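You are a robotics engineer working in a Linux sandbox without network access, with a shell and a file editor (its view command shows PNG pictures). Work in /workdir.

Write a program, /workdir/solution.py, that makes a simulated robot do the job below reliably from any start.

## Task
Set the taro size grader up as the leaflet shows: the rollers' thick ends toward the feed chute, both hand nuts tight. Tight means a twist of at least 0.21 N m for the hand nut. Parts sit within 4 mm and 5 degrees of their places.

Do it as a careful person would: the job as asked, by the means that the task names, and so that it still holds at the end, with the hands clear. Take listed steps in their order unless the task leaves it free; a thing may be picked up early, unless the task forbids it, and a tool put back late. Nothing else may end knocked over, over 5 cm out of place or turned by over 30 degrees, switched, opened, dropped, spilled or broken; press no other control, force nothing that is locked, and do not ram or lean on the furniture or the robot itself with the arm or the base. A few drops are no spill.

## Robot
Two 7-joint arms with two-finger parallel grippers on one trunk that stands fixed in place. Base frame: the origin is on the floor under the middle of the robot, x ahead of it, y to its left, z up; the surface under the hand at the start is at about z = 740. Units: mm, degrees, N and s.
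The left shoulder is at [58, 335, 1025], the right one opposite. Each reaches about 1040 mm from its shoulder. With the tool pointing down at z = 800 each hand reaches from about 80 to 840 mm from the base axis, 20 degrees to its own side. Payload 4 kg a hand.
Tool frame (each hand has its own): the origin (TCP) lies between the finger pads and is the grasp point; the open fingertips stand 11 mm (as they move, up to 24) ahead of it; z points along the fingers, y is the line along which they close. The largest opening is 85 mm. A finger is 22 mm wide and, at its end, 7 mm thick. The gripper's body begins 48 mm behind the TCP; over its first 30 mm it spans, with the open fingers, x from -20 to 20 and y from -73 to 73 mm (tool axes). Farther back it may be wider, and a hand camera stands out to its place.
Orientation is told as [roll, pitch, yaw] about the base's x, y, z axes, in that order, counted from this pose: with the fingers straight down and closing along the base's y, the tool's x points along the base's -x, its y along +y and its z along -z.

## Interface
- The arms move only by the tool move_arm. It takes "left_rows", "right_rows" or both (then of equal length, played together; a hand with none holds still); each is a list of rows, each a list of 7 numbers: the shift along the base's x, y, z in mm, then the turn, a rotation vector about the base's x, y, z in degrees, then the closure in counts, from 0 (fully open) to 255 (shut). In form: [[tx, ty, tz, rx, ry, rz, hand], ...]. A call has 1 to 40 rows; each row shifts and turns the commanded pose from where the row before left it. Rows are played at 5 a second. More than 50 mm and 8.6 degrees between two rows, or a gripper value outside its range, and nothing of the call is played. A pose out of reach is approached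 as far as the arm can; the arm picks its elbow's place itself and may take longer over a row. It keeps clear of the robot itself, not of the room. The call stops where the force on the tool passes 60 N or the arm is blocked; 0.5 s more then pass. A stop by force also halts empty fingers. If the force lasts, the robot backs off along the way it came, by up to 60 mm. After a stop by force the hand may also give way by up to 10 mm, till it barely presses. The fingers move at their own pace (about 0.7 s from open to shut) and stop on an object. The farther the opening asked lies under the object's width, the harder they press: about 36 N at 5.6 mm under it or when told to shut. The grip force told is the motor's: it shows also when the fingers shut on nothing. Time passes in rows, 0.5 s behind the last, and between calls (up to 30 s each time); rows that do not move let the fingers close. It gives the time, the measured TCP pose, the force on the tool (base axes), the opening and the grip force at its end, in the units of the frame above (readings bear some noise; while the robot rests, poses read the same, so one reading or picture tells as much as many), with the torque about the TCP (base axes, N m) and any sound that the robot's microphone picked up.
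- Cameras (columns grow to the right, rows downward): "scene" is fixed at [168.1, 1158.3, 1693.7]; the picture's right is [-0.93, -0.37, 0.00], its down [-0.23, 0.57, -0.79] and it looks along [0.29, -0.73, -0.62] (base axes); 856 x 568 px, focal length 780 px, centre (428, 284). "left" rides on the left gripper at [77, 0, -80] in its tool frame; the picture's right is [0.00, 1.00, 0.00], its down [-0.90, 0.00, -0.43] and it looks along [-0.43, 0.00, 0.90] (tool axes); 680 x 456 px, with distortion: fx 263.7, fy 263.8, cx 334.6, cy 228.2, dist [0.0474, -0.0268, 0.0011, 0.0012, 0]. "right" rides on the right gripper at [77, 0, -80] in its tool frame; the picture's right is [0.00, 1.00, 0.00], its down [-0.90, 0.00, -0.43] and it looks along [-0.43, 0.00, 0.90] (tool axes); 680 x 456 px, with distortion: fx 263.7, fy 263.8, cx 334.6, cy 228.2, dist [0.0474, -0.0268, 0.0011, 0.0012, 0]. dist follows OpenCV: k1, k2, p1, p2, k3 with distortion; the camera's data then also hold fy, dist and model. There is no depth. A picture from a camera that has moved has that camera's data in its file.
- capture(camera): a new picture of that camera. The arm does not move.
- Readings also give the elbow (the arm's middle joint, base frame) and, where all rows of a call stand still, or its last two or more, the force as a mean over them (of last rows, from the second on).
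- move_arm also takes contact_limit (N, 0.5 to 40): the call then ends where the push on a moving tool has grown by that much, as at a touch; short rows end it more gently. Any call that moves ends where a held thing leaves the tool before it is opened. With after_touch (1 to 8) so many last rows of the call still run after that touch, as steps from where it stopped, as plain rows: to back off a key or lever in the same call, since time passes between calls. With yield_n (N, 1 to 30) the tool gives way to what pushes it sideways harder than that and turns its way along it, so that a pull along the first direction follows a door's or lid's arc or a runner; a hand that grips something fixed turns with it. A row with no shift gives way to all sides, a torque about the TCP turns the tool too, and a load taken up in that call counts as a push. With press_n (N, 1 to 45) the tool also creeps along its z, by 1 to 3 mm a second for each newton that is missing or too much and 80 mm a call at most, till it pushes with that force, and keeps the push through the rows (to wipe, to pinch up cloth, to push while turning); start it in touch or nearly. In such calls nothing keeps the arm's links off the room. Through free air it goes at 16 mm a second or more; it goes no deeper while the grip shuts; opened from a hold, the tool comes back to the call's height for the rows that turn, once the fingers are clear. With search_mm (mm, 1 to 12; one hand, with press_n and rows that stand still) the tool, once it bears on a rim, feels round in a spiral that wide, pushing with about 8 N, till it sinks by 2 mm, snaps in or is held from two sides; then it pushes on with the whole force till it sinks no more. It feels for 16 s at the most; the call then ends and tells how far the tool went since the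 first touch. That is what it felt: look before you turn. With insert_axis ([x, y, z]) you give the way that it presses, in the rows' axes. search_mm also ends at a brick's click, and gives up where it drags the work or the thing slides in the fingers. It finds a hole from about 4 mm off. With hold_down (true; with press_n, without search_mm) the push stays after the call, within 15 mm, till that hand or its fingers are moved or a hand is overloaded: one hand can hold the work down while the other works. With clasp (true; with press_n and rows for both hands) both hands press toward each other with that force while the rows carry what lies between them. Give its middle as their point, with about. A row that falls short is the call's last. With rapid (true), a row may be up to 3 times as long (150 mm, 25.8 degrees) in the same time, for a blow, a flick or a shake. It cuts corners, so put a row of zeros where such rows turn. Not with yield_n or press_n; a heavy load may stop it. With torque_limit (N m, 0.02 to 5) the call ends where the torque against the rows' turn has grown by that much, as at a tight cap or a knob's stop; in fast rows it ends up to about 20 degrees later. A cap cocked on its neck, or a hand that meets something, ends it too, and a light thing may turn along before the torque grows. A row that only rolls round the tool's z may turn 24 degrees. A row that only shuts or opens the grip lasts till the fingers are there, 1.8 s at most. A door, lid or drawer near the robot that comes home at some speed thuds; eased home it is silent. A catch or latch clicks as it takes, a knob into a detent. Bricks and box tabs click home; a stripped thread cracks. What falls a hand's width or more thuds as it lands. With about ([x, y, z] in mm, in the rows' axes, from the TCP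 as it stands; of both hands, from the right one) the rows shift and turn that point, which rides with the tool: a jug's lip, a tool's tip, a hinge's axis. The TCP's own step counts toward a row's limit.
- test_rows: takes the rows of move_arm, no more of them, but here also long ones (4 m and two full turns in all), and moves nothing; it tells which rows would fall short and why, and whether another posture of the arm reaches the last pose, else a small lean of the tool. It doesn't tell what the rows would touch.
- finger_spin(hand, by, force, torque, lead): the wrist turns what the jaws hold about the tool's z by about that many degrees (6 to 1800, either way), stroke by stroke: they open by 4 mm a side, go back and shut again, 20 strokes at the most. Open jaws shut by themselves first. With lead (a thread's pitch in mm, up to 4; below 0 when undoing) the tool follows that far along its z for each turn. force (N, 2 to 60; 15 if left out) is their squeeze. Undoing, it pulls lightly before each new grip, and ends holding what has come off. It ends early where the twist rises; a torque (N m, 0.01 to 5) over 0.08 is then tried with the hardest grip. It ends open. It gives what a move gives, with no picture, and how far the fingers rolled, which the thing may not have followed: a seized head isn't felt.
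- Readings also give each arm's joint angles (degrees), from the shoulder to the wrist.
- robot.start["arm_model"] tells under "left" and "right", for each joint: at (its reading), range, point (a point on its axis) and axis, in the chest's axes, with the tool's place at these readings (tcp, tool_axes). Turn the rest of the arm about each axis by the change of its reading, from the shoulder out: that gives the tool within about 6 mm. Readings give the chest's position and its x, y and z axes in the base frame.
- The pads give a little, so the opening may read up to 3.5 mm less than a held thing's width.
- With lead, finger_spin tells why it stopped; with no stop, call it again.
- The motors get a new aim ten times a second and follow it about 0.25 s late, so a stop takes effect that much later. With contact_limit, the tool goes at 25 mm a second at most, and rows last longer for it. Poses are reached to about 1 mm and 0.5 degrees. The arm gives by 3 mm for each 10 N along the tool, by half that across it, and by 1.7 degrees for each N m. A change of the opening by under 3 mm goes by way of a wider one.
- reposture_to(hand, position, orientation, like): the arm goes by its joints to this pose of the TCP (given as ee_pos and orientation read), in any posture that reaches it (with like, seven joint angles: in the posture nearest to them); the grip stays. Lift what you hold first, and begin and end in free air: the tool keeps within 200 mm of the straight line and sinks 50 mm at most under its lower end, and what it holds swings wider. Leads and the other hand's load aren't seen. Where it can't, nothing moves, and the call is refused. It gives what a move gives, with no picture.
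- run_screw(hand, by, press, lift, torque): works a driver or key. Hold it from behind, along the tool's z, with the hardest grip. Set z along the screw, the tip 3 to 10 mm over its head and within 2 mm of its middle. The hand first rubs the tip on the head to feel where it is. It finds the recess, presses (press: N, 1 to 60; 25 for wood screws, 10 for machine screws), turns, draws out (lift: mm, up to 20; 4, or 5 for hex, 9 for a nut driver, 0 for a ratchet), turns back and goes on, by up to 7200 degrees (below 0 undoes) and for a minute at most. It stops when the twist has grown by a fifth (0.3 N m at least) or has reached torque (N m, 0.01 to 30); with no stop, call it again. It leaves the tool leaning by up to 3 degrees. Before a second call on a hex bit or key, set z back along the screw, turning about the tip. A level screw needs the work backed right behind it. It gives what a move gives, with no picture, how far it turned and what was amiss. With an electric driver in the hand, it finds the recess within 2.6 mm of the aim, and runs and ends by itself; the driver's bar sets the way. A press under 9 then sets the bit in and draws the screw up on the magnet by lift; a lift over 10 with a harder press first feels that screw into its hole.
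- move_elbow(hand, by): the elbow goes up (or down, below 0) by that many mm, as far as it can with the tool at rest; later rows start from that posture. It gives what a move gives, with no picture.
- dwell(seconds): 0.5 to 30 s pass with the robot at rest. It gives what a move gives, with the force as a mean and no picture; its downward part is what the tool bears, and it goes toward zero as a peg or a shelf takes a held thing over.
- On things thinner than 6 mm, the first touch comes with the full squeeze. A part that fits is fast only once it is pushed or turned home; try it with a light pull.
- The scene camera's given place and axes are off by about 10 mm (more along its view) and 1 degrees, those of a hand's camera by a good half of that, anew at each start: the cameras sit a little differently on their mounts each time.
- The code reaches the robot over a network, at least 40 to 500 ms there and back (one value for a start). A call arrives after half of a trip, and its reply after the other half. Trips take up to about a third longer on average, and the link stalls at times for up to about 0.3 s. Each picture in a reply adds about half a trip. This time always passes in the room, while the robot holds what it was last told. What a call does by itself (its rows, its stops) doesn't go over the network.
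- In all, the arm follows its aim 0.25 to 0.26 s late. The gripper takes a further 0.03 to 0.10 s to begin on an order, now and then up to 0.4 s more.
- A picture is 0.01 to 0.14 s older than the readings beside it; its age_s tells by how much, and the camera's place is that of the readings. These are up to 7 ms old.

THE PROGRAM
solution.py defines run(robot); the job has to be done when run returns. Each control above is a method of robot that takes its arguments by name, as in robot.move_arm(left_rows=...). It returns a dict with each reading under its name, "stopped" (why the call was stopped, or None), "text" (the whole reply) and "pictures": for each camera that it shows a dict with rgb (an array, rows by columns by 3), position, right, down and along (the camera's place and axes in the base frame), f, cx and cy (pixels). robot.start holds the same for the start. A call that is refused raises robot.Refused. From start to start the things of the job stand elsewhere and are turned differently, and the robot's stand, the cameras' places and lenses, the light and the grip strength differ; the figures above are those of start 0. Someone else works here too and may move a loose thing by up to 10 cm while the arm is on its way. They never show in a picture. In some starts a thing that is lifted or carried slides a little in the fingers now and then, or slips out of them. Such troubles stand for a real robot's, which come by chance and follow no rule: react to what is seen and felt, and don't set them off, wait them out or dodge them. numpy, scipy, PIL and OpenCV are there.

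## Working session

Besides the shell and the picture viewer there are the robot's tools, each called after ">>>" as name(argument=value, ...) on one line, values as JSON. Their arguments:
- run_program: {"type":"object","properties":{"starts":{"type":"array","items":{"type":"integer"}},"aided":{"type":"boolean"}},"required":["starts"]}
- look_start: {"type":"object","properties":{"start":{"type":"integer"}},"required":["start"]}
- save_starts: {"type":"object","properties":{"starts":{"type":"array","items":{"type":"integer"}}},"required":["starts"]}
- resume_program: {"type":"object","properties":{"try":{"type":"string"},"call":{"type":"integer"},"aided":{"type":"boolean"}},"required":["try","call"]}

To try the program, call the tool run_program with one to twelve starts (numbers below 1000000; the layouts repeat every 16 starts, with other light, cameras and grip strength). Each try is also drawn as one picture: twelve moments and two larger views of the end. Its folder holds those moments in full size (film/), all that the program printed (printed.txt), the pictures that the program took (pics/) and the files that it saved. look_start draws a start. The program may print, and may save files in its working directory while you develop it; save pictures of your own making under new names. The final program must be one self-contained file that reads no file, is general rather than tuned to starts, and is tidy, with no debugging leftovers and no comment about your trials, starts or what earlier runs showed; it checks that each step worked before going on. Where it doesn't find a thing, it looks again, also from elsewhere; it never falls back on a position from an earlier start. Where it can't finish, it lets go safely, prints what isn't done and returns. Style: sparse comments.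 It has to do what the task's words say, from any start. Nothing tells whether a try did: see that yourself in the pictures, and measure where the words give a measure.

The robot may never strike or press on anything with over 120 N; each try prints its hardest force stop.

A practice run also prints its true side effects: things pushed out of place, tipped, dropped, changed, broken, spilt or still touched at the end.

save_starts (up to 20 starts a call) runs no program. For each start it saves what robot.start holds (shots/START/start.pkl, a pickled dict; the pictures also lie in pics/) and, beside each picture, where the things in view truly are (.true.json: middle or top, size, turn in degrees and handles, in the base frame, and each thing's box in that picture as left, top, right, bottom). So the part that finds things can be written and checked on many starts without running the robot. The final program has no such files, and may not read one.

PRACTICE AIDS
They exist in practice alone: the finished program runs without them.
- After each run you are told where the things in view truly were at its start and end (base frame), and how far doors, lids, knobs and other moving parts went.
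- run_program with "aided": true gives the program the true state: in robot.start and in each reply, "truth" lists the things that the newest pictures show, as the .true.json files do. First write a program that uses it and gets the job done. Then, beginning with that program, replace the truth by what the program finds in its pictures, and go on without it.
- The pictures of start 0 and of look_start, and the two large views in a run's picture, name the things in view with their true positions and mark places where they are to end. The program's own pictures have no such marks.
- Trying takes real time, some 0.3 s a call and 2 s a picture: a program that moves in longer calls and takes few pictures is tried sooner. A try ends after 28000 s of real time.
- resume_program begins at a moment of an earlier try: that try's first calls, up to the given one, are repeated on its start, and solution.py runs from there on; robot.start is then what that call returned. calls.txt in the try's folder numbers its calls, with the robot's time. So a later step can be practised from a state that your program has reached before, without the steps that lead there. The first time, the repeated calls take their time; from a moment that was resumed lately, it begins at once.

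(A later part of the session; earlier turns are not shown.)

```bash
cd /workdir && wc -l src/*.py dev/*.py && cat src/a_geometry.py src/b_models.py
```

```text
   180 src/a_geometry.py
   109 src/b_models.py
   241 src/c_vision.py
   138 src/d_search.py
   196 src/e_arm.py
    81 src/f_parts.py
   153 src/g_scene.py
   250 src/h_plan.py
   367 src/i_job.py
    49 dev/ba.py
    30 dev/base.py
     9 dev/j.py
   113 dev/lib.py
    29 dev/meas.py
    14 dev/mont.py
    25 dev/panel.py
    13 dev/pmeas.py
    30 dev/rec.py
     5 dev/run1.py
    21 dev/tjob.py
    22 dev/tmeas.py
    37 dev/tplan.py
     7 dev/v.py
    43 dev/x1.py
    25 dev/x2.py
    20 dev/x3.py
  2207 total
"""Sets up the taro size grader: cups, rollers, keeper bars, hand nuts, feed chute.

Lengths are in mm and angles in degrees. Poses are 4 x 4 matrices in the base frame.
"""
import itertools
from collections import namedtuple
from functools import lru_cache

import cv2
import numpy as np
from numpy.linalg import inv, norm
from scipy.spatial.transform import Rotation

X, Y, Z = np.eye(3)
HANDS = ("left", "right")
TABLE = 740.0


# ---------------------------------------------------------------- geometry

def twist(v):
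    T = np.eye(4)
    T[:3, :3] = Rotation.from_rotvec(v[3:6], degrees=True).as_matrix()
    T[:3, 3] = v[:3]
    return T


def untwist(T):
    return np.r_[T[:3, 3], Rotation.from_matrix(T[:3, :3]).as_rotvec(degrees=True)]


def at(x=0.0, y=0.0, z=0.0, yaw=0.0):
    return twist(np.array([x, y, z, 0, 0, yaw], float))


def turn(axis, angle):
    return twist(np.r_[0, 0, 0, np.asarray(axis, float) * angle])


def moved(T, shift):
    return at(*shift) @ T


def spun(T, axis, angle, centre=None):
    centre = T[:3, 3] if centre is None else centre
    return at(*centre) @ turn(axis, angle) @ at(*-centre) @ T


def carry(T, points):
    return points @ T[:3, :3].T + T[:3, 3]


def unit(v):
    return v / np.maximum(norm(v, axis=-1, keepdims=True), 1e-9)


def wrap(angle):
    return (angle + 180) % 360 - 180


def heading(v):
    return np.degrees(np.arctan2(v[1], v[0]))


def angle_between(a, b):
    return np.degrees(np.arccos(np.clip(unit(a) @ unit(b), -1, 1)))


def rectangle(x0, x1, y0, y1):
    return np.array([(x0, y0), (x1, y0), (x1, y1), (x0, y1)], float)


def circle(radius, x=0.0, y=0.0, sides=24):
    a = np.linspace(0, 2 * np.pi, sides, endpoint=False)
    return np.c_[np.cos(a), np.sin(a)] * radius * (1 + 3.3 / sides ** 2) + (x, y)


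def rounded(half_x, half_y, radius):
    points = []
    for k, (sx, sy) in enumerate([(1, 1), (-1, 1), (-1, -1), (1, -1)]):
        a = np.radians(90 * k + np.array([0, 30, 60, 90]))
        points.append(np.c_[np.cos(a), np.sin(a)] * radius + (sx * (half_x - radius), sy * (half_y - radius)))
    return np.vstack(points)


def level(outline, z):
    return np.c_[outline, np.full(len(outline), float(z))]


def along_line(a, b, spacing):
    count = min(max(1, round(norm(b - a) / spacing)), 100)
    return a + np.outer((np.arange(count) + 0.5) / count, b - a)


class Prism:
    """A convex solid between two outlines."""

    def __init__(self, outline, z0, z1, pose=np.eye(4), top=None, drawn=True, colour=None):
        low = carry(pose, level(outline, z0))
        high = carry(pose, level(outline if top is None else top, z1))
        self.corners = np.vstack([low, high])
        self.drawn, self.colour = drawn, colour
        sides = unit(np.cross(np.roll(low, -1, 0) - low, high - low))
        self.normals = np.vstack([sides, -pose[:3, 2], pose[:3, 2]])
        self.offsets = (self.normals @ self.corners.T).max(1)
        self.edges = []
        for i in range(len(low)):
            j = (i + 1) % len(low)
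            self.edges += [(low[i], low[j], sides[i], self.normals[-2]),
                           (high[i], high[j], sides[i], self.normals[-1]),
                           (low[j], high[j], sides[i], sides[j])]

    def distance(self, points):
        return (points @ self.normals.T - self.offsets).max(-1)

    def hides(self, points, eye):
        start = points @ self.normals.T - self.offsets + 0.15
        end = eye @ self.normals.T - self.offsets + 0.15
        crossing = start / np.where(abs(start - end) < 1e-9, 1e-9, start - end)
        enter = np.where(start > 0, np.where(end < 0, crossing, 2), 0).max(1)
        leave = np.where((start <= 0) & (end > 0), crossing, 1).min(1)
        return enter < leave


def box(x0, x1, y0, y1, z0, z1, **options):
    return Prism(rectangle(x0, x1, y0, y1), z0, z1, **options)


class Model:
    """Solids and painted outlines, with sample points along their edges.

    A hollow thing is given the shell that the fingers can meet.
    """

    def __init__(self, solids, marks=(), spacing=3.0, shell=None):
        self.solids, self.shell, self.colour_name = solids, shell or solids, solids[0].colour
        self.corners = np.vstack([s.corners for s in solids])
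        self.low, self.high = self.corners.min(0), self.corners.max(0)
        self.centre = (self.low + self.high) / 2
        self.radius = norm(self.corners - self.centre, axis=1).max()
        self.frame = np.vstack([along_line(a, b, 5) for s in self.shell for a, b, *_ in s.edges])
        lines = [(*edge, s.colour, False) for s in solids if s.drawn for edge in s.edges]
        for outline, normal, colour in marks:
            for a, b in zip(outline, np.roll(outline, -1, 0)):
                lines.append((a, b, normal, unit(np.cross(b - a, normal)), colour, True))
        rows = [(point, unit(b - a), first, second, colour or "", painted)
                for a, b, first, second, colour, painted in lines for point in along_line(a, b, spacing)]
        if rows:
            points, along, first, second, colour, painted = map(np.array, zip(*rows))
            smooth = (first * second).sum(1) > 0.8
            filled = sum(np.min([s.distance(points + 0.2 * (i * first + j * second)) for s in solids], axis=0) < 0
                         for i in (-1, 1) for j in (-1, 1))
            keep = painted | smooth | (filled % 2 == 1)
            self.points, self.along, self.first, self.second = (a[keep] for a in (points, along, first, second))
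            self.colour, self.painted, self.smooth = colour[keep], painted[keep], smooth[keep]

    def clearance(self, points, enough):
        near = points[((points > self.low - enough) & (points < self.high + enough)).all(1)]
        if not len(near):
            return enough
        return min(enough, *(s.distance(near).min() for s in self.shell))

    def hides(self, points, eye):
        near = norm(np.cross(unit(points - eye), self.centre - eye), axis=1) < self.radius
        if near.any():
            near[near] = np.any([solid.hides(points[near], eye) for solid in self.solids], axis=0)
        return near


def gap(model, pose, others, enough=25.0):
    """The least distance from a model to others, given as (model, pose); at most enough."""
    for other, other_pose in others:
        relative = inv(other_pose) @ pose
        corners = carry(relative, model.corners)
        if (corners.min(0) < other.high + enough).all() and (corners.max(0) > other.low - enough).all():
            enough = other.clearance(carry(relative, model.frame), max(enough, 0))
            enough = min(enough, model.clearance(carry(inv(relative), other.frame), max(enough, 0)))
            if enough < 0:
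                break
    return enough


# ---------------------------------------------------------------- the grader, its parts and the hand

GRADES = ("red", "orange", "yellow", "green")
BAY_PITCH, BAY_FLOOR, LABEL_ROW = 85.0, 5.0, -75.5
PLATE_MIDDLE, PLATE_TOP = 179.0, 125.3
SLOT, SLOT_DEPTH, STUD, STUD_LENGTH = 35.0, 12.0, 70.0, 21.0
TRAY_MIDDLE, TRAY_FLOOR = 248.3, 137.0
SIDEWAYS = turn(Z, 90) @ turn(X, 90)


def bay(grade):
    return (GRADES.index(grade) - 1.5) * BAY_PITCH


def tray_walls(half_x, half_y, wall, z0, z1, **options):
    return [box(-half_x, wall - half_x, -half_y, half_y, z0, z1, **options),
            box(half_x - wall, half_x, -half_y, half_y, z0, z1, **options),
            box(-half_x, half_x, half_y - wall, half_y, z0, z1, **options),
            box(-half_x, half_x, -half_y, wall - half_y, z0, z1, **options)]


def grader_model():
    """Origin on the table amid the bays; x away from the labels, y toward the chute."""
    floor, top, notch = BAY_FLOOR, PLATE_TOP, PLATE_TOP - SLOT_DEPTH
    solids = [box(-85, 85, -188, 295.3, 0, floor)]
    for side in (-1, 1):
        plate = at(y=side * PLATE_MIDDLE)
        solids += [box(-85, 85, -9, 9, floor, notch, pose=plate),
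                   box(-85, -40.8, -9, 9, notch, top, pose=plate),
                   box(-29.2, 29.2, -9, 9, notch, top, pose=plate),
                   box(40.8, 85, -9, 9, notch, top, pose=plate),
                   Prism(circle(3.8, -STUD, sides=12), top, top + STUD_LENGTH, plate),
                   Prism(circle(3.8, STUD, sides=12), top, top + 11, plate),
                   box(-1.4, 1.4, -170, 170, floor, floor + 6.5, pose=at(x=side * 63.3), drawn=False)]
    solids += [box(-62, 62, y - 1.5, y + 1.5, floor, floor + 4.5, drawn=False) for y in (-BAY_PITCH, 0, BAY_PITCH)]
    tray = at(0, TRAY_MIDDLE, TRAY_FLOOR)
    solids += [box(-47.5, 47.5, -48.4, 48.4, -6, 0, pose=tray), *tray_walls(47.5, 48.4, 2.75, 0, 6.6, pose=tray)]
    solids += [box(-45, 45, y, y + 13, floor, TRAY_FLOOR - 6, drawn=False) for y in (205, 259)]
    labels = [(level(rectangle(-8.5, 8.5, -35, 35) + (LABEL_ROW, bay(g)), floor + 0.3), Z, g) for g in GRADES]
    return Model(solids, labels, spacing=4)


def cup_model(colour):
    body = Prism(rounded(58, 38.4, 5), 0, 56, top=rounded(58.5, 38.5, 5.7), colour=colour)
    shell = [box(-58.5, 58.5, -38.5, 38.5, 0, 3), *tray_walls(58.5, 38.5, 2.5, 0, 56)]
    return Model([body], [(level(rounded(56.2, 36.2, 4), 56), Z, None)], shell=shell)


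def roller_model():
    """Origin amid the axis; y toward the thick end."""
    lying = turn(X, -90)
    steps = [Prism(circle(8 + 4 * k), 83.7 * (k - 2), 83.7 * (k - 1), lying, colour="blue") for k in range(4)]
    shell = [Prism(circle(8 + 4 * k, sides=8), 83.7 * (k - 2), 83.7 * (k - 1), lying) for k in range(4)]
    shaft = Prism(circle(5, sides=12), -189.5, 189.5, lying)
    return Model(steps + [shaft], shell=shell + [shaft])


def bar_model():
    holes = [(level(circle(4.9, x, sides=16), 10), Z, None) for x in (-STUD, STUD)]
    return Model([box(-85, 85, -9, 9, 0, 10, colour="black")], holes, spacing=2)


def nut_model():
    solids = [Prism(circle(15.2), 5, 19, colour="red"), Prism(circle(9, sides=12), 0, 5, drawn=False)]
    return Model(solids, [(level(circle(4.5, sides=16), 19), Z, None)], spacing=2)


def chute_model():
    """Open toward -y."""
    slope = np.array([(-43.2, 0), (40.2, 0), (40.2, 23.7), (-43.2, 9)])
    return Model(tray_walls(42.3, 43.2, 3, 0, 52, colour="grey")[:3]
                 + [Prism(slope, -39.3, 39.3, SIDEWAYS, colour="grey")])


CARD = at(z=3) @ turn(Y, 28)
GRADER = grader_model()
LEAFLET = Model([box(0, 3, -210, 210, 0, 294, pose=CARD), box(0, 192, -210, 210, 0, 2),
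                 box(100, 104, -170, 170, 0, 185, drawn=False)], spacing=6)
ROLLER_REST = Model([box(-55, 55, y - 5, y + 5, 0, 33, drawn=False) for y in (-177, 177)]
                    + [box(-12, 12, -177, 177, 0, 9, drawn=False)])
WALL = Model([box(0, 500, -2000, 2000, 0, 1500, drawn=False)])


def fingertip(opening):
    return np.sqrt(57.0 ** 2 - (opening / 2 - 5) ** 2) - 33.0


def fingers(opening):
    """The fingers and their linkage, in the tool's frame."""
    tip, pad = fingertip(opening), opening / 2
    solids = [box(-20, 20, -24, 24, -104, -49, drawn=False)]
    for side in (1, -1):
        pose = turn(Z, 90 - 90 * side)
        links = np.array([(pad, tip - 39), (0.2 * pad + 4, -90), (70, -75 - 0.6 * pad), (68 + 0.1 * pad, -66),
                          (pad + 33, tip - 49), (pad + 28, tip - 44), (pad + 13, tip - 39)], np.float32)
        solids += [box(-11, 11, pad, pad + 7, tip - 39, tip, pose=pose, drawn=False),
                   box(-8, 8, pad + 7, pad + 13, tip - 39, tip - 7, pose=pose, drawn=False),
                   Prism(cv2.convexHull(links)[:, 0], -16, 16, pose @ SIDEWAYS, drawn=False)]
    return solids


@lru_cache(None)
def hand_model(opening):
    return Model(fingers(opening) + [Prism(circle(39, sides=8), -260, -103, drawn=False),
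                                     box(-55, -30, -18, 18, -123, -84, drawn=False),
                                     box(36, 100, -18, 18, -128, -78, drawn=False),
                                     box(35, 77, -47, 47, -170, -140, drawn=False)])
```

```bash
cd /workdir && cat src/c_vision.py src/d_search.py
```

```text
# ---------------------------------------------------------------- pictures

CAMERA_MOUNT = at(76.9, 0, -80) @ turn(Y, -25.47) @ turn(Z, 90)
MOUNT_SPREAD = np.array([5, 5, 8, 0.6, 0.6, 0.6, 0.001])
CANVAS = (760, 500)
HUES = {"red": (-2, 17), "orange": (24, 11), "yellow": (49, 15), "green": (125, 50), "blue": (222, 28)}


def ramp(value, low, high):
    return np.clip((value - low) / (high - low), 0, 1)


def camera_pose(picture):
    T = np.eye(4)
    axes = np.array([picture["right"], picture["down"], picture["along"]]).T
    T[:3, :3] = Rotation.from_matrix(axes).as_matrix()
    T[:3, 3] = picture["position"]
    return T


class View:
    """An undistorted, white-balanced picture from a hand camera."""

    def __init__(self, picture, mount, opening):
        self.mount, self.opening = mount, opening
        self.nominal = camera_pose(picture)
        self.tool = self.nominal @ inv(CAMERA_MOUNT)
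        self.focal = picture["f"]
        self.middle = np.array(CANVAS) / 2
        lens = np.array([[picture["f"], 0, picture["cx"] - 0.5],
                         [0, picture.get("fy", picture["f"]), picture["cy"] - 0.5], [0, 0, 1]])
        ideal = np.array([[self.focal, 0, self.middle[0]], [0, self.focal, self.middle[1]], [0, 0, 1]])
        u, v = cv2.initUndistortRectifyMap(lens, np.array(picture.get("dist", [0.0] * 5)), None, ideal,
                                           CANVAS, cv2.CV_32FC1)
        height, width = picture["rgb"].shape[:2]
        self.inside = (u > 2) & (u < width - 3) & (v > 2) & (v < height - 3)
        self.pixels = cv2.remap(picture["rgb"], u, v, cv2.INTER_CUBIC, borderMode=cv2.BORDER_REPLICATE)
        some = self.pixels[self.inside][::11].astype(float)
        plain = some[(some.max(1) > 60) & (some.max(1) < 250) & (np.ptp(some, axis=1) < 0.4 * some.max(1))]
        plain = plain[plain.sum(1) >= np.median(plain.sum(1))] if len(plain) > 50 else np.full((1, 3), 150.0)
        self.gains = np.diag(1 / np.median(plain, axis=0))
        self.layers, self.cleared_for = {}, None

    @property
    def rgb(self):
        return cv2.transform(self.pixels.astype(np.float32), self.gains)

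    def pose(self, mount=None):
        return self.nominal @ twist(self.mount if mount is None else mount)

    def project(self, points, mount=None):
        mount = self.mount if mount is None else mount
        c = carry(inv(self.pose(mount)), points)
        uv = self.focal * (1 + mount[6]) * c[..., :2] / np.maximum(c[..., 2:], 1.0) + self.middle
        return np.where(c[..., 2:] > 1, uv, -1e4)

    def on_plane(self, uv, z):
        T = self.pose()
        ray = T[:3, :3] @ np.r_[(uv - self.middle) / (self.focal * (1 + self.mount[6])), 1]
        return T[:3, 3] + ray * (z - T[2, 3]) / min(ray[2], -1e-3)

    def flatten(self, image, plane, size):
        """The image as it lies on a plane; the plane's x and y axes are one pixel long."""
        focal = self.focal * (1 + self.mount[6])
        lens = np.array([[focal, 0, self.middle[0]], [0, focal, self.middle[1]], [0, 0, 1]])
        homography = lens @ (inv(self.pose()) @ plane)[:3, [0, 1, 3]]
        ahead = homography[2, 0] * np.arange(size[0]) + homography[2, 1] * np.arange(size[1])[:, None] > -homography[2, 2]
        flags = cv2.INTER_LINEAR | cv2.WARP_INVERSE_MAP
        return cv2.warpPerspective(image.astype(np.float32), homography, size, flags=flags) * ahead

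    def unhidden(self, blockers):
        """Where neither the hand nor one of the blockers is in the picture."""
        mask = sum((self.silhouette(model.solids, pose) for model, pose in blockers), np.zeros_like(self.clear()))
        return (cv2.dilate(mask, np.ones((3, 3))) == 0) * self.clear()

    def silhouette(self, solids, pose):
        mask = np.zeros(CANVAS[::-1], np.uint8)
        camera = self.pose()
        for solid in solids:
            corners = carry(pose, solid.corners)
            depth = (corners - camera[:3, 3]) @ camera[:3, 2] - 10
            front, back = depth > 0, depth <= 0
            if front.any():
                share = (depth[front, None] / (depth[front, None] - depth[None, back]))[..., None]
                cut = corners[front, None] * (1 - share) + corners[None, back] * share
                uv = self.project(np.vstack([corners[front], cut.reshape(-1, 3)]))
                cv2.fillConvexPoly(mask, cv2.convexHull(np.round(uv * 8).astype(np.int32)), 1, shift=3)
        return mask

    def clear(self):
        """Where the picture shows the scene and not the hand itself."""
        if self.cleared_for is None or abs(self.cleared_for - self.mount).max() > 0.3:
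            hand = self.silhouette(fingers(self.opening), self.tool)
            margin = 7 if self.mount.any() else 41
            self.layers["clear"] = (self.inside & (cv2.dilate(hand, np.ones((margin, margin))) == 0)).astype(np.uint8)
            self.cleared_for = self.mount.copy()
        return self.layers["clear"]

    def likeness(self, colour):
        """How much each pixel looks like a colour, from 0 to 1."""
        if colour not in self.layers:
            soft = cv2.GaussianBlur(self.rgb, (0, 0), 0.7)
            hue, saturation, value = cv2.split(cv2.cvtColor(soft, cv2.COLOR_RGB2HSV))
            if colour in HUES:
                centre, width = HUES[colour]
                layer = (ramp(abs(wrap(hue - centre)), width + 3, width - 3) * ramp(saturation, 0.22, 0.42)
                         * ramp(value, 0.04, 0.08))
            else:
                small = cv2.resize(soft.min(2) * self.inside, None, fx=0.25, fy=0.25, interpolation=cv2.INTER_AREA)
                ground = cv2.morphologyEx(small, cv2.MORPH_CLOSE, np.ones((17, 17)))
                ground = cv2.resize(cv2.blur(ground, (5, 5)), CANVAS) + 0.02
                if colour == "black":
                    layer = ramp(value / ground, 0.8, 0.45) * ramp(saturation, 0.45, 0.3)
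                elif colour == "ink":
                    layer = ramp(soft.min(2) / ground, 0.9, 0.4)
                else:
                    tint = cv2.GaussianBlur(np.log((abs(soft[..., 2]) + 0.02) / (abs(soft[..., 0]) + 0.02)), (0, 0), 1)
                    layer = np.maximum(ramp(tint, 0.025, 0.06), ramp(value, 0.55, 0.4)) * ramp(saturation, 0.3, 0.2)
            self.layers[colour] = np.round(layer * 255).astype(np.uint8)
        return self.layers[colour] * np.float32(1 / 255)


def sample(image, uv):
    uv = uv.astype(np.float32)
    grid = uv if uv.ndim == 3 else uv[:, None]
    values = cv2.remap(image, grid[..., 0], grid[..., 1], cv2.INTER_LINEAR)
    return values if uv.ndim == 3 else values[:, 0]


def visible_edges(view, model, pose, blockers=()):
    """The model's edge samples in sight: index, pixel, outward normal, and whether they bound a colour."""
    eye = view.pose()[:3, 3]
    local_eye = carry(inv(pose), eye)
    sight = unit(local_eye - model.points)
    first, second = (sight * model.first).sum(1), (sight * model.second).sum(1)
    rim = first * second < 0
    uv = view.project(carry(pose, model.points))
    wanted = np.where(model.painted, first > 0.25, rim | (~model.smooth & (first > 0)))
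    index = np.flatnonzero(wanted & (sample(view.clear(), uv) > 0))
    if len(index):
        index = index[~model.hides(model.points[index] + 0.5 * sight[index], local_eye)]
    for other, other_pose in blockers:
        if len(index):
            back = inv(other_pose)
            index = index[~other.hides(carry(back @ pose, model.points[index] + 2 * sight[index]), carry(back, eye))]
    if not len(index):
        return index, np.zeros((0, 2)), np.zeros((0, 2)), np.zeros(0, bool)
    points, uv, painted = model.points[index], uv[index], model.painted[index]
    tangent = view.project(carry(pose, points + 0.1 * model.along[index])) - uv
    outward = model.second[index] + model.first[index] * ~painted[:, None]
    outward = view.project(carry(pose, points + 0.1 * outward)) - uv
    normal = unit(tangent[:, ::-1] * (1, -1))
    normal *= np.where((normal * outward).sum(1) < 0, -1, 1)[:, None]
    bounds = model.colour[index] != ""
    if (bounds & ~painted).any():
        body = view.silhouette([s for s in model.solids if s.colour], pose)
        bounds &= painted | (rim[index] & (sample(body, uv + 2.5 * normal) == 0))
    return index, uv, normal, bounds


def find_edges(view, colours, uv, normal, bounds, reach):
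    """The offset along each normal to the likeliest edge in the picture, and that edge's strength."""
    steps = np.arange(-reach - 3, reach + 3.1, 0.5)
    line = uv[:, None] + normal[:, None] * steps[:, None]
    side, rgb = normal[:, None, ::-1] * (1, -1), view.rgb
    profile = sum(sample(rgb, line + k * side) for k in (-1, 0, 1)) / 3
    slope = norm(cv2.Sobel(cv2.GaussianBlur(profile, (5, 1), 1.0), -1, 1, 0, ksize=1), axis=2)
    score = np.minimum(slope, 0.15) + 0.1 * slope
    for colour in set(colours[bounds]):
        rows = bounds & (colours == colour)
        like = sample(view.likeness(colour), line[rows])
        step = np.roll(like, 5, 1) - np.roll(like, -5, 1)
        score[rows] *= np.clip(2 * step, 0.1 if reach < 4 else 0, 1)
    peak = (slope >= np.roll(slope, 1, 1)) & (slope > np.roll(slope, -1, 1)) & (abs(steps) <= reach)
    score *= peak & (sample(view.clear(), line) > 0)
    best = (score / (1 + (steps / reach) ** 2)).argmax(1).clip(1, len(steps) - 2)
    rows = np.arange(len(uv))
    before, top, after = (slope[rows, best + k] for k in (-1, 0, 1))
    offset = steps[best] + 0.25 * (after - before) / np.maximum(2 * top - before - after, 1e-6)
    return offset, np.where(score[rows, best] > 0.008, top, 0)


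Fit = namedtuple("Fit", "pose match weakest count")
NEAR = 230.0
ON_TABLE = np.array([30, 30, 1e-3, 1e-4, 1e-4, 20])
FREE = np.array([15, 15, 15, 10, 10, 10.0])


def fit(model, pose, views, spread=ON_TABLE, reaches=(16, 10, 6, 4, 2.5, 2), blockers=(), axes=None,
        calibrate=False, tolerance=1.0):
    """Moves a model onto the edges in the views, within a prior spread along the given axes.

    With calibrate, the views' camera mounts are corrected too.
    """
    axes = at(*carry(pose, model.centre)) if axes is None else axes
    mounts = list({id(v.mount): v.mount for v in views}.values()) if calibrate else []
    prior = np.concatenate([spread] + [MOUNT_SPREAD] * len(mounts))
    state = np.concatenate([np.zeros(6)] + mounts)
    slot = {id(m): slice(6 + 7 * k, 13 + 7 * k) for k, m in enumerate(mounts)}
    held_in_axes = inv(axes) @ pose

    def misses(values, view, points, normal, target):
        mount = values[slot[id(view.mount)]] if calibrate else None
        uv = view.project(carry(axes @ twist(values) @ held_in_axes, points), mount)
        return ((uv - target) * normal).sum(1)

    for reach in reaches:
        current, pairs, shares = axes @ twist(state) @ held_in_axes, [], []
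        for view in views:
            index, uv, normal, bounds = visible_edges(view, model, current, blockers)
            if reach > 5 and bounds.sum() > 10:
                index, uv, normal, bounds = index[bounds], uv[bounds], normal[bounds], bounds[bounds]
            if len(index):
                distance = np.median(norm(carry(current, model.points[index]) - view.pose()[:3, 3], axis=1))
                zoom = np.clip(NEAR / distance, 1, 2)
                offset, strength = find_edges(view, model.colour[index], uv, normal, bounds, round(2 * reach * zoom) / 2)
                weight = ramp(strength, 0.015, 0.15) * np.where(bounds, 1, 0.4)
                shares.append(np.full(len(index), min(1, 60 / len(index))))
                pairs.append((weight, (view, model.points[index], normal / zoom, uv + normal * offset[:, None])))
        if not pairs:
            return Fit(pose, 0.0, 0.0, 0)
        weight = np.concatenate([w for w, _ in pairs])

        def errors(values):
            return np.concatenate([misses(values, *pair) for _, pair in pairs])

        error = errors(state)
        slope = np.array([errors(state + d) - error for d in np.diag(prior * 1e-3)]).T / (prior * 1e-3)
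        step = np.zeros(len(state))
        for scale in reach * np.array([0.6, 0.4, 0.3, 0.2, 0.2]):
            trust = weight * np.concatenate(shares) / (1 + ((error + slope @ step) / scale) ** 2) / (0.3 * reach) ** 2
            information = slope.T @ (slope * trust[:, None]) + np.diag(prior ** -2.0)
            step = -np.linalg.solve(information, slope.T @ (trust * error) + state / prior ** 2)
        state = state + step
        for mount in mounts:
            mount[:] = state[slot[id(mount)]]
    matched = (abs(errors(state)) < tolerance) & (weight > 0.02)
    support = [rows.T @ rows + np.diag(9 / prior ** 2) for rows in (slope[matched], slope)]
    weakest = np.linalg.eigvals(np.linalg.solve(support[1], support[0])).real.min()
    return Fit(axes @ twist(state) @ held_in_axes, matched.mean(), weakest, len(matched))


# ---------------------------------------------------------------- finding things

CELL = 3.0
MAP = (400, 560)
PRINTED = [(50, 72), (-50, 60), (-130, 65), (-175, 65), (115, 125), (15, 125), (35, 197), (65, 202)]
BLANK = [(-50, 20), (-150, 20), (150, 20), (-50, 125), (50, 153), (150, 100), (-150, 103), (88, 80), (12, 88)]


def map_plane(origin, z):
    """The grid on which pictures are laid flat, square to the grader."""
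    return origin @ at(-CELL * MAP[0] / 2 - 90, -CELL * MAP[1] / 2, z) @ np.diag([CELL, CELL, 1, 1])


def find_grader(views):
    """Tries the frame on pairs of colour patches that lie as far apart as its labels do."""
    guesses = []
    for view in views:
        patches = []
        for grade in GRADES:
            mask = ((view.likeness(grade) > 0.5) * view.clear()).astype(np.uint8)
            mask = cv2.morphologyEx(mask, cv2.MORPH_CLOSE, np.ones((7, 7)))
            for outline in cv2.findContours(mask, cv2.RETR_EXTERNAL, cv2.CHAIN_APPROX_SIMPLE)[0]:
                flat = np.array([view.on_plane(uv, TABLE + BAY_FLOOR)[:2] for uv in outline[:, 0]], np.float32)
                middle, size, _ = cv2.minAreaRect(flat)
                if 50 < max(size) < 85 and 8 < min(size) < 26:
                    patches.append((bay(grade), np.array(middle)))
        for (y0, first), (y1, second) in itertools.combinations(patches, 2):
            if y1 > y0 and abs(norm(second - first) - (y1 - y0)) < 15:
                pose = at(*first, TABLE, heading(second - first) - 90) @ at(-LABEL_ROW, -y0)
                guesses.append((y1 - y0, pose))
    guesses.sort(key=lambda guess: -guess[0])
    fits = [fit(GRADER, pose, views, reaches=(10, 6, 4, 4), tolerance=3) for _, pose in guesses[:2]]
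    best = max(fits, key=lambda f: f.match, default=None)
    return best.pose if best and best.match > 0.45 else None


def find_leaflet(views, grader):
    """Slides the leaflet's pattern of drawings and blanks about behind the grader."""
    spots = carry(CARD, np.c_[np.zeros(len(PRINTED + BLANK)), PRINTED + BLANK])
    signs = np.r_[np.full(len(PRINTED), 1 / len(PRINTED)), np.full(len(BLANK), -1 / len(BLANK))]
    shifts = level(np.mgrid[85:300:6, -400:400:8].reshape(2, -1).T, 0)
    layers = [(v, cv2.blur(v.likeness("ink"), (7, 7)), v.unhidden([(GRADER, grader)])) for v in views]
    guesses = []
    for yaw in range(-30, 31, 3):
        points = carry(grader, shifts[:, None] + carry(at(yaw=yaw), spots))
        ink, seen = 0.2, 0.5
        for view, layer, usable in layers:
            uv = view.project(points)
            weight = sample(usable, uv)
            ink, seen = ink + weight * sample(layer, uv), seen + weight
        scores = ink / seen @ signs
        guesses.append((scores.max(), grader @ at(*shifts[scores.argmax()], yaw)))
    score, pose = max(guesses, key=lambda guess: guess[0])
    return fit(LEAFLET, pose, views, ON_TABLE, (6, 4, 3), [(GRADER, grader)]).pose if score > 0.4 else None


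def find_bench(views, grader, blockers):
    """The bench's extent in the grader's frame, from the dark lines along its edges."""
    plane, total, seen = map_plane(grader, 0), 0, 0
    for view in views:
        weight = view.flatten(view.unhidden(blockers), plane, MAP)
        total, seen = total + weight * view.flatten(view.rgb.mean(2), plane, MAP), seen + weight
    light = np.ma.masked_where(seen < 0.9, total / np.maximum(seen, 0.9))
    limits = np.zeros((2, 2))
    for axis, side in itertools.product((0, 1), (0, 1)):
        order = slice(None, None, 2 * side - 1)
        lines = (light if axis else light.T)[order]
        place = (map_plane(np.eye(4), 0)[axis, 3] + CELL * np.arange(MAP[axis]))[order]
        middle = lines[:, lines.shape[1] // 4:lines.shape[1] * 5 // 6]
        fall = np.ma.median(middle[:-3] - middle[3:], axis=1).filled(0)
        fall *= (place[:-3] * (2 * side - 1) > 310) & (middle[3:].count(1) > 60)
        limits[side, axis] = place[1 + np.argmax(fall > 0.6 * fall.max())]
    return limits


def colour_contrast(model, pose, views, blockers):
    """By how much the model's colour is commoner within its outline than just outside it."""
    sums, counts = np.zeros(2), np.zeros(2)
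    for view in views:
        camera, like = view.pose(), view.likeness(model.colour_name)
        body = view.silhouette([s for s in model.solids if s.colour], pose)
        ring = cv2.dilate(body, np.ones((17, 17))) - cv2.dilate(body, np.ones((5, 5)))
        ring = ring * view.unhidden([(m, T) for m, T in blockers if m.colour_name == model.colour_name])
        rows, columns = np.nonzero(body * view.clear())
        pixels = np.c_[columns, rows][::1 + len(rows) // 300]
        rays = unit(np.c_[pixels - view.middle, np.full(len(pixels), view.focal)]) @ camera[:3, :3].T
        points = camera[:3, 3] + rays * (norm(carry(pose, model.centre) - camera[:3, 3]) - model.radius / 2)
        for other, other_pose in blockers:
            free = ~other.hides(carry(inv(other_pose), points), carry(inv(other_pose), camera[:3, 3]))
            pixels, points = pixels[free], points[free]
        sums += like[pixels[:, 1], pixels[:, 0]].sum(), (like * ring).sum()
        counts += len(pixels), ring.sum()
    inside, outside = sums / np.maximum(counts, 1)
    return inside - outside


def footprints(model, rest, views, masks, origin, limits):
    """Poses at which the model, resting so, fills a patch of its colour; the likeliest first."""
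    corners = carry(rest, np.vstack([s.corners for s in model.solids if s.colour]))
    low, high = corners[:, 2].min(), corners[:, 2].max()
    boxy = np.mean(np.minimum(corners[:, 2] - low, high - corners[:, 2]) < 1) > 0.4
    heights = [0.9 * low + 0.1 * high, 0.1 * low + 0.9 * high] if boxy else [(low + high) / 2]
    first = np.maximum((limits[0] - map_plane(np.eye(4), 0)[:2, 3]) // CELL, 0)
    size = tuple(int(n) for n in (limits[1] - limits[0]) // CELL)
    planes, total, seen = [map_plane(origin, z) @ at(*first) for z in heights], 0, 0
    for view, mask in zip(views, masks):
        weight = np.min([view.flatten(mask, plane, size) for plane in planes], axis=0)
        like = np.min([view.flatten(view.likeness(model.colour_name), plane, size) for plane in planes], axis=0)
        total, seen = total + weight * like, seen + weight
    evidence = ((total + 0.03) / (seen + 0.1)).astype(np.float32)
    half, scores = int(norm(corners[:, :2], axis=1).max() / CELL) + 6, []
    yaws = np.arange(0, 360, min(500 / model.radius, 30))
    for yaw in yaws:
        shape = np.zeros((2 * half + 1, 2 * half + 1), np.uint8)
        outline = cv2.convexHull(np.round((carry(at(yaw=yaw), corners)[:, :2] / CELL + half) * 8).astype(np.int32))
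        cv2.fillConvexPoly(shape, outline, 1, shift=3)
        core, ring = cv2.erode(shape, np.ones((2, 2))), cv2.dilate(shape, np.ones((7, 7))) - shape
        kernel = (core / core.sum() - ring / ring.sum()).astype(np.float32)
        scores.append(cv2.filter2D(evidence, -1, kernel, borderType=cv2.BORDER_CONSTANT))
    best, guesses = np.max(scores, axis=0), []
    while best.max() > 0.3 and len(guesses) < 4:
        row, column = np.unravel_index(best.argmax(), best.shape)
        x, y, _ = carry(map_plane(np.eye(4), 0), np.r_[first + (column, row), 0])
        guesses.append((best.max(), origin @ at(x, y, 0, yaws[np.argmax([s[row, column] for s in scores])]) @ rest))
        shape = np.round(carry(inv(planes[0]) @ guesses[-1][1] @ inv(rest), corners)[:, :2]).astype(np.int32)
        cv2.fillConvexPoly(best, cv2.convexHull(shape), 0)
        cv2.circle(best, (int(column), int(row)), 8, 0, -1)
    return guesses


def best_views(model, pose, views, blockers, count=3):
    """The views that show the most of a thing."""
    def shown(view):
        return len(visible_edges(view, model, pose, blockers)[0]) / norm(view.pose()[:3, 3] - pose[:3, 3])

    return sorted(views, key=shown)[-count:] if len(views) > count else views
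```

```bash
cd /workdir && cat src/e_arm.py src/f_parts.py
```

```text
# ---------------------------------------------------------------- the arms

DOWN = turn(Y, 180)
UPPER_ARM, FOREARM, WRIST = 421.0, 314.5, 309.5
LONGEST_SPAN, SHORTEST_SPAN = 718.0, 265.0
HAND_SPACE = Model([box(-80, 120, -100, 100, -WRIST - 70, 35, drawn=False)])
FOREARM_SPACE = Model([box(-80, 80, -80, 80, -70, FOREARM + 70, drawn=False)])


def pointing(position, yaw, lean=(0.0, 0.0)):
    """A tool pose: fingers down, turned by yaw, then leant by a level rotation vector."""
    return twist(np.r_[position, lean, 0]) @ at(yaw=yaw) @ DOWN


def yaw_and_lean(T):
    lean = unit(np.cross(-Z, T[:3, 2])) * angle_between(-Z, T[:3, 2])
    return heading((turn(lean, -1) @ T @ DOWN)[:3, 0]), lean[:2]


def glide(start, end, extra_yaw=0.0, step=45.0, turn_step=7.5):
    """Poses from after start up to end, along a straight line."""
    (yaw0, lean0), (yaw1, lean1) = yaw_and_lean(start), yaw_and_lean(end)
    shift, swing = end[:3, 3] - start[:3, 3], wrap(yaw1 - yaw0) + extra_yaw
    count = int(max(norm(shift) / step, np.hypot(swing, norm(lean1 - lean0)) / turn_step)) + 1
    return [pointing(start[:3, 3] + s * shift, yaw0 + s * swing, lean0 + s * (lean1 - lean0))
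            for s in np.arange(1, count + 1) / count]


def closure_for(opening):
    return float(np.interp(opening, [0, 7.8, 18.5, 35.2, 52.4, 68.4, 85.3], [255, 230, 200, 150, 100, 50, 0]))


Posture = namedtuple("Posture", "elbow wrist span bend slack roll")


class Arm:
    def __init__(self, robot, hand):
        self.robot, self.hand, self.neighbour = robot, hand, []
        self.side = 1 if hand == "left" else -1
        start = robot.start
        self.shoulder = np.add(start["chest position"], start["arm_model"][hand]["point"][1])
        self.parking = pointing((290, self.side * 400, 1060), 180, (0, -15))
        self.mount, self.bias, self.closure, self.doubt = np.zeros(7), np.zeros(3), 0.0, 0.0
        self.read(start)
        self.view(start)

    def read(self, reply, aim=None, length=0.0):
        """Takes in the readings, and weighs them against the aim: a long move lands less exactly than a short one."""
        value = lambda name: np.array(reply[f"{self.hand}_{name}"], float)
        self.pose = at(*value("ee_pos") + self.bias)
        self.pose[:3, :3] = Rotation.from_euler("xyz", value("orientation"), degrees=True).as_matrix() @ DOWN[:3, :3]
        self.opening, self.force, self.elbow = float(value("grip_width")), value("ft_force"), value("elbow")
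        self.roll, self.flipped = 180 - self.side * value("joint angles")[6], value("joint angles")[5] < 0
        miss = None if aim is None else untwist(inv(self.pose) @ aim)
        if miss is None or norm(miss) > 4 + 0.03 * length:
            self.aim, self.doubt = self.pose, 0.6
        elif length > 0:
            scatter, self.doubt = (0.35 + 0.012 * length) ** 2, self.doubt + 0.03 + (0.001 * length) ** 2
            kept = scatter / (scatter + self.doubt)
            self.aim, self.doubt = self.pose @ twist(miss * kept), self.doubt * kept
        return reply

    def view(self, reply):
        view = View(reply["pictures"][self.hand], self.mount, self.opening)
        correction = view.tool[:3, 3] - self.pose[:3, 3]
        self.bias, self.pose, self.aim = self.bias + correction, view.tool, moved(self.aim, correction)
        return view

    def look(self):
        return self.view(self.robot.capture(camera=self.hand))

    def posture(self, T):
        """The arm with its elbow up.

        Slack is how much farther out the tool can lean before the wrist flips; roll is 0 in the last joint's gap.
        """
        wrist = T[:3, 3] - WRIST * T[:3, 2]
        span, line = norm(wrist - self.shoulder), unit(wrist - self.shoulder)
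        along = (UPPER_ARM ** 2 - FOREARM ** 2 + span ** 2) / (2 * span)
        elbow = self.shoulder + along * line + unit(Z - line * line[2]) * np.sqrt(max(UPPER_ARM ** 2 - along ** 2, 0))
        back = unit(elbow - wrist) @ T[:3, :3]
        upright = np.array([-Z, unit(line * (1, 1, 0))])
        slack = heading(upright @ (wrist - elbow)) - heading(upright @ T[:3, 2])
        return Posture(elbow, wrist, span, np.degrees(np.arccos(-back[2])), slack, heading(back) % 360)

    def strain(self, T, lift=0.0):
        """How awkward a pose is, and the way up from it; infinite where it is out of reach."""
        low, high, lean = self.posture(T), self.posture(moved(T, (0, 0, lift))), angle_between(T[:3, 2], -Z)
        span, roll = max(low.span, high.span), max(abs(low.roll - 180), abs(high.roll - 180))
        across = -self.side * T[1, 3]
        if (span > LONGEST_SPAN or low.span < SHORTEST_SPAN or high.bend > 108 or low.slack < 10
                or roll > 152 or lean > 55 or across > 280):
            return np.inf
        excesses = lean / 25, (span - 680) / 25, (roll - 110) / 30, (across - 120) / 100, (22 - low.slack) / 10
        return sum(max(excess, 0) ** 2 for excess in excesses)

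    def within_reach(self, T):
        """The pose, leant out or in as far as it takes to reach it."""
        for _ in range(50):
            posture = self.posture(T)
            lean = int(posture.span > LONGEST_SPAN + 2) - int(posture.slack < 8)
            if not lean:
                break
            T = spun(T, unit(np.cross(T[:3, 3] - self.shoulder, Z)), lean)
        return T

    def rolls(self, poses):
        return np.unwrap([self.roll] + [self.posture(T).roll for T in poses], period=360)[1:]

    def sweep(self, start, end):
        """A glide that turns the way the last joint allows."""
        return glide(start, end, -360 * (self.rolls(glide(start, end))[-1] // 360))

    def play(self, poses, opening=None, rest=2, **options):
        """Moves through the poses. Returns why it was stopped, or None."""
        if opening is not None:
            self.closure = closure_for(opening)
        poses = [self.aim] + [T for a, b in zip([self.aim, *poses], poses) for T in glide(a, b, 0, 49, 8.4)]
        poses += poses[-1:] * rest
        for k in range(0, len(poses) - 1, 40):
            stretch, rows = poses[k:k + 41], []
            for a, b in zip(stretch, stretch[1:]):
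                swing = Rotation.from_matrix(b[:3, :3] @ a[:3, :3].T).as_rotvec(degrees=True)
                rows.append(np.r_[b[:3, 3] - a[:3, 3], swing, self.closure].round(3).tolist())
            reply = self.robot.move_arm(**{f"{self.hand}_rows": rows}, **options)
            length = norm(np.array(rows)[:, :6], axis=1).sum()
            self.read(reply, None if reply["stopped"] or "press_n" in options else stretch[-1], length)
            if reply["stopped"]:
                return reply["stopped"]
            if "out of reach" in reply["text"] and norm(untwist(inv(self.pose) @ stretch[-1])) > 6 + 0.02 * length:
                return "the arm fell short"
        return None

    def feel(self, goal, step=5.0, limit=6.0):
        """Goes straight to the goal, slowly, and stops at a touch."""
        return self.play(glide(self.aim, goal, step=step, turn_step=1.5), contact_limit=limit)

    def settle(self, goal, tolerance, reach=30.0):
        """Nudges the hand until all within this reach of it is over its place."""
        for _ in range(8):
            miss = untwist(self.pose @ inv(goal) @ at(*goal[:3, 3])) - np.r_[goal[:3, 3], 0, 0, 0]
            if norm(miss[:2]) + reach * np.radians(abs(miss[5])) < tolerance and norm(miss[2:5]) < 1.5:
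                break
            stopped = self.play([moved(goal, (0, 0, 0.2 * (norm(self.aim - goal) < 0.15)))], contact_limit=6)
            if stopped:
                return stopped
        return None

    def press(self, force, height, **options):
        """Creeps straight down with a light push, until it meets something or is well below this height."""
        while self.pose[2, 3] > height - 2.5:
            before = self.pose[2, 3]
            rows = int(np.clip(4 + 3.6 * (before - height + 1) / force, 6, 40))
            stopped = self.play([], rest=rows, press_n=force, insert_axis=[0, 0, -1], **options)
            if stopped or before - self.pose[2, 3] < 0.17 * force * (rows - 3):
                return stopped
        return None

    def holds(self, width):
        return abs(self.opening - width) < min(4, 0.6 * width)

    def unwind(self):
        """Goes to the parking place by its joints, into the usual posture."""
        angles = Rotation.from_matrix((self.parking @ DOWN)[:3, :3]).as_euler("xyz", degrees=True)
        self.read(self.robot.reposture_to(hand=self.hand, position=self.parking[:3, 3].tolist(),
                                          orientation=angles.tolist(), like=[0, 0, 0, 110, 0, 70, 0]))

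    def body(self):
        """The hand and forearm at the parking place, as obstacles for the other arm."""
        elbow, wrist, *_ = self.posture(self.parking)
        swing = Rotation.align_vectors([elbow - wrist], [Z])[0].as_rotvec(degrees=True)
        return [(HAND_SPACE, self.parking), (FOREARM_SPACE, twist(np.r_[wrist, swing]))]

    def raise_elbow(self):
        for _ in range(3):
            before, top = self.elbow, self.posture(self.pose).elbow
            if norm(before - top) < 55:
                return
            self.read(self.robot.move_elbow(hand=self.hand, by=200), self.aim, 400)
            if norm(self.elbow - before) < 10:
                return

    def travel(self, poses, opening=None, most_turn=90):
        """Plays a long path in stretches, since the elbow swings aside as the hand turns."""
        while poses:
            rolls = self.rolls(poses)
            count = max(2, (np.cumsum(abs(np.diff(rolls, prepend=rolls[0]))) <= most_turn).sum())
            count = len(poses) if len(poses) - count < 2 else count
            stretch, poses = poses[:count], poses[count:]
            stopped = self.play(stretch, opening, rest=0 if poses else 2)
            if stopped:
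                return stopped
            self.raise_elbow()
        return None


# ---------------------------------------------------------------- how the parts are held and where they belong

Grasp = namedtuple("Grasp", "tool width opening cost")
# alike: turns that leave it looking the same; mistaken: poses easily taken for the right one;
# marks: points that tell where it is; entry: its height over its seat when it could first touch;
# play: how exactly it has to be aimed.
Kind = namedtuple("Kind", "name model grasps alike rests mistaken marks entry play")
TILTS = np.arange(-45, 46, 7.5)
SAME = np.eye(4)
QUARTERS = [turn(Z, a) for a in (0, 90, 180, 270)]


def grasps_at(point, closing, width, inset, cost=0.0, tilts=TILTS, gaps=(10, 5), lowest=-np.inf):
    """Grasps with the point this far behind the fingertips, which close along the given heading."""
    found = []
    for flip, tilt, spare in itertools.product((0, 180), tilts, gaps):
        tool = pointing(point, closing - 90 + flip) @ turn(Y, tilt) @ at(z=inset - fingertip(width))
        tips = carry(tool, np.array([(x, 0, fingertip(width)) for x in (-10, 10)]))
        tool = moved(tool, (0, 0, max(lowest - tips[:, 2].min(), 0)))
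        found.append(Grasp(tool, width, round(width + 2 * spare), cost + (tilt / 60) ** 2))
    return found


def cup_kind(colour):
    grasps = [g for along in (0, -14, 14)
              for g in grasps_at((-57.3, along, 44), 0, 2.5, 12, abs(along) / 30)
              + grasps_at((57.3, along, 44), 0, 2.5, 12, 0.5 + abs(along) / 30)
              + grasps_at((2 * along, -37.3, 44), 90, 2.5, 12, abs(along) / 30)
              + grasps_at((2 * along, 37.3, 44), 90, 2.5, 12, abs(along) / 30)]
    return Kind(f"{colour} cup", cup_model(colour), grasps, QUARTERS[::2], [SAME], QUARTERS[:2],
                level(rectangle(-58, 58, -38, 38), 56), 7, 0.9)


CUPS = [cup_kind(grade) for grade in GRADES]
ROLLER = Kind("roller", roller_model(),
              [g._replace(tool=turn(Y, a) @ g.tool) for g in grasps_at((0, 48, 0), 0, 32, 12, tilts=(0,)) for a in TILTS],
              [turn(Y, a) for a in np.arange(-60, 61, 7.5)], [at(z=30.5)], [SAME, at(y=-20), at(y=20)],
              np.outer((-180, 180), Y), 12, 0.6)
BAR = Kind("keeper bar", bar_model(),
           [g for x, cost in ((-STUD, 0), (0, 1), (STUD, 3))
            for g in grasps_at((x, 0, 0), 90, 18, 0, cost, TILTS[2:-2], (8, 5), 2)],
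           QUARTERS[::2], [SAME], [SAME, at(x=-18), at(x=18)], np.outer((-STUD, STUD), X) + 10 * Z, STUD_LENGTH, 0.5)
NUT = Kind("hand nut", nut_model(),
           [g for a in range(0, 180, 30) for g in grasps_at((0, 0, 13), a, 31, 5, 0, TILTS[::2], (8, 5), 8)],
           [turn(Z, a) for a in range(0, 360, 15)], [SAME], [SAME], np.outer((5, 19), Z), STUD_LENGTH - 10, 0.4)
CHUTE = Kind("feed chute", chute_model(),
             grasps_at((0, 41.7, 42), 90, 3, 10, 0.3, lowest=28)
             + [g for side in (-1, 1) for y in (5, -15) for g in grasps_at((side * 40.8, y, 41), 0, 3, 11, lowest=24)],
             [SAME], [SAME], QUARTERS, level(rectangle(-42, 42, -43, 43), 52), 7, 0.8)

# The leaflet's steps: the kind of part, and its place in the grader's frame.
STEPS = [
    [(kind, at(0, bay(grade), BAY_FLOOR + 1)) for kind, grade in zip(CUPS, GRADES)],
    [(ROLLER, at(x, 0, PLATE_TOP - SLOT_DEPTH + 5)) for x in (SLOT, -SLOT)],
    [(BAR, at(0, y, PLATE_TOP)) for y in (PLATE_MIDDLE, -PLATE_MIDDLE)],
    [(NUT, at(-STUD, y, PLATE_TOP + 10)) for y in (PLATE_MIDDLE, -PLATE_MIDDLE)],
    [(CHUTE, at(0, TRAY_MIDDLE, TRAY_FLOOR))],
]


class Part:
    def __init__(self, kind, goal):
        self.kind, self.model, self.goal = kind, kind.model, goal
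        self.pose, self.last_pose = None, goal
        self.fitted, self.sought, self.failed = False, False, []

    def shift_to(self, pose):
        return norm(carry(self.pose, self.kind.marks) - carry(pose, self.kind.marks), axis=1).max()

    def lose(self):
        self.pose, self.last_pose, self.fitted = None, self.pose, False

    def lies_flat(self):
        """Whether it is known to rest level, at a known height."""
        return any(abs(self.pose[2] - rest[2] - (0, 0, 0, TABLE)).max() < 1e-3 for rest in self.kind.rests)

    def reluctance(self, arm, grasp):
        """An extra cost for grasps like those that have failed."""
        return sum(4 for hand, tool in self.failed if hand == arm.hand and norm(untwist(inv(tool) @ grasp.tool)) < 25)
```

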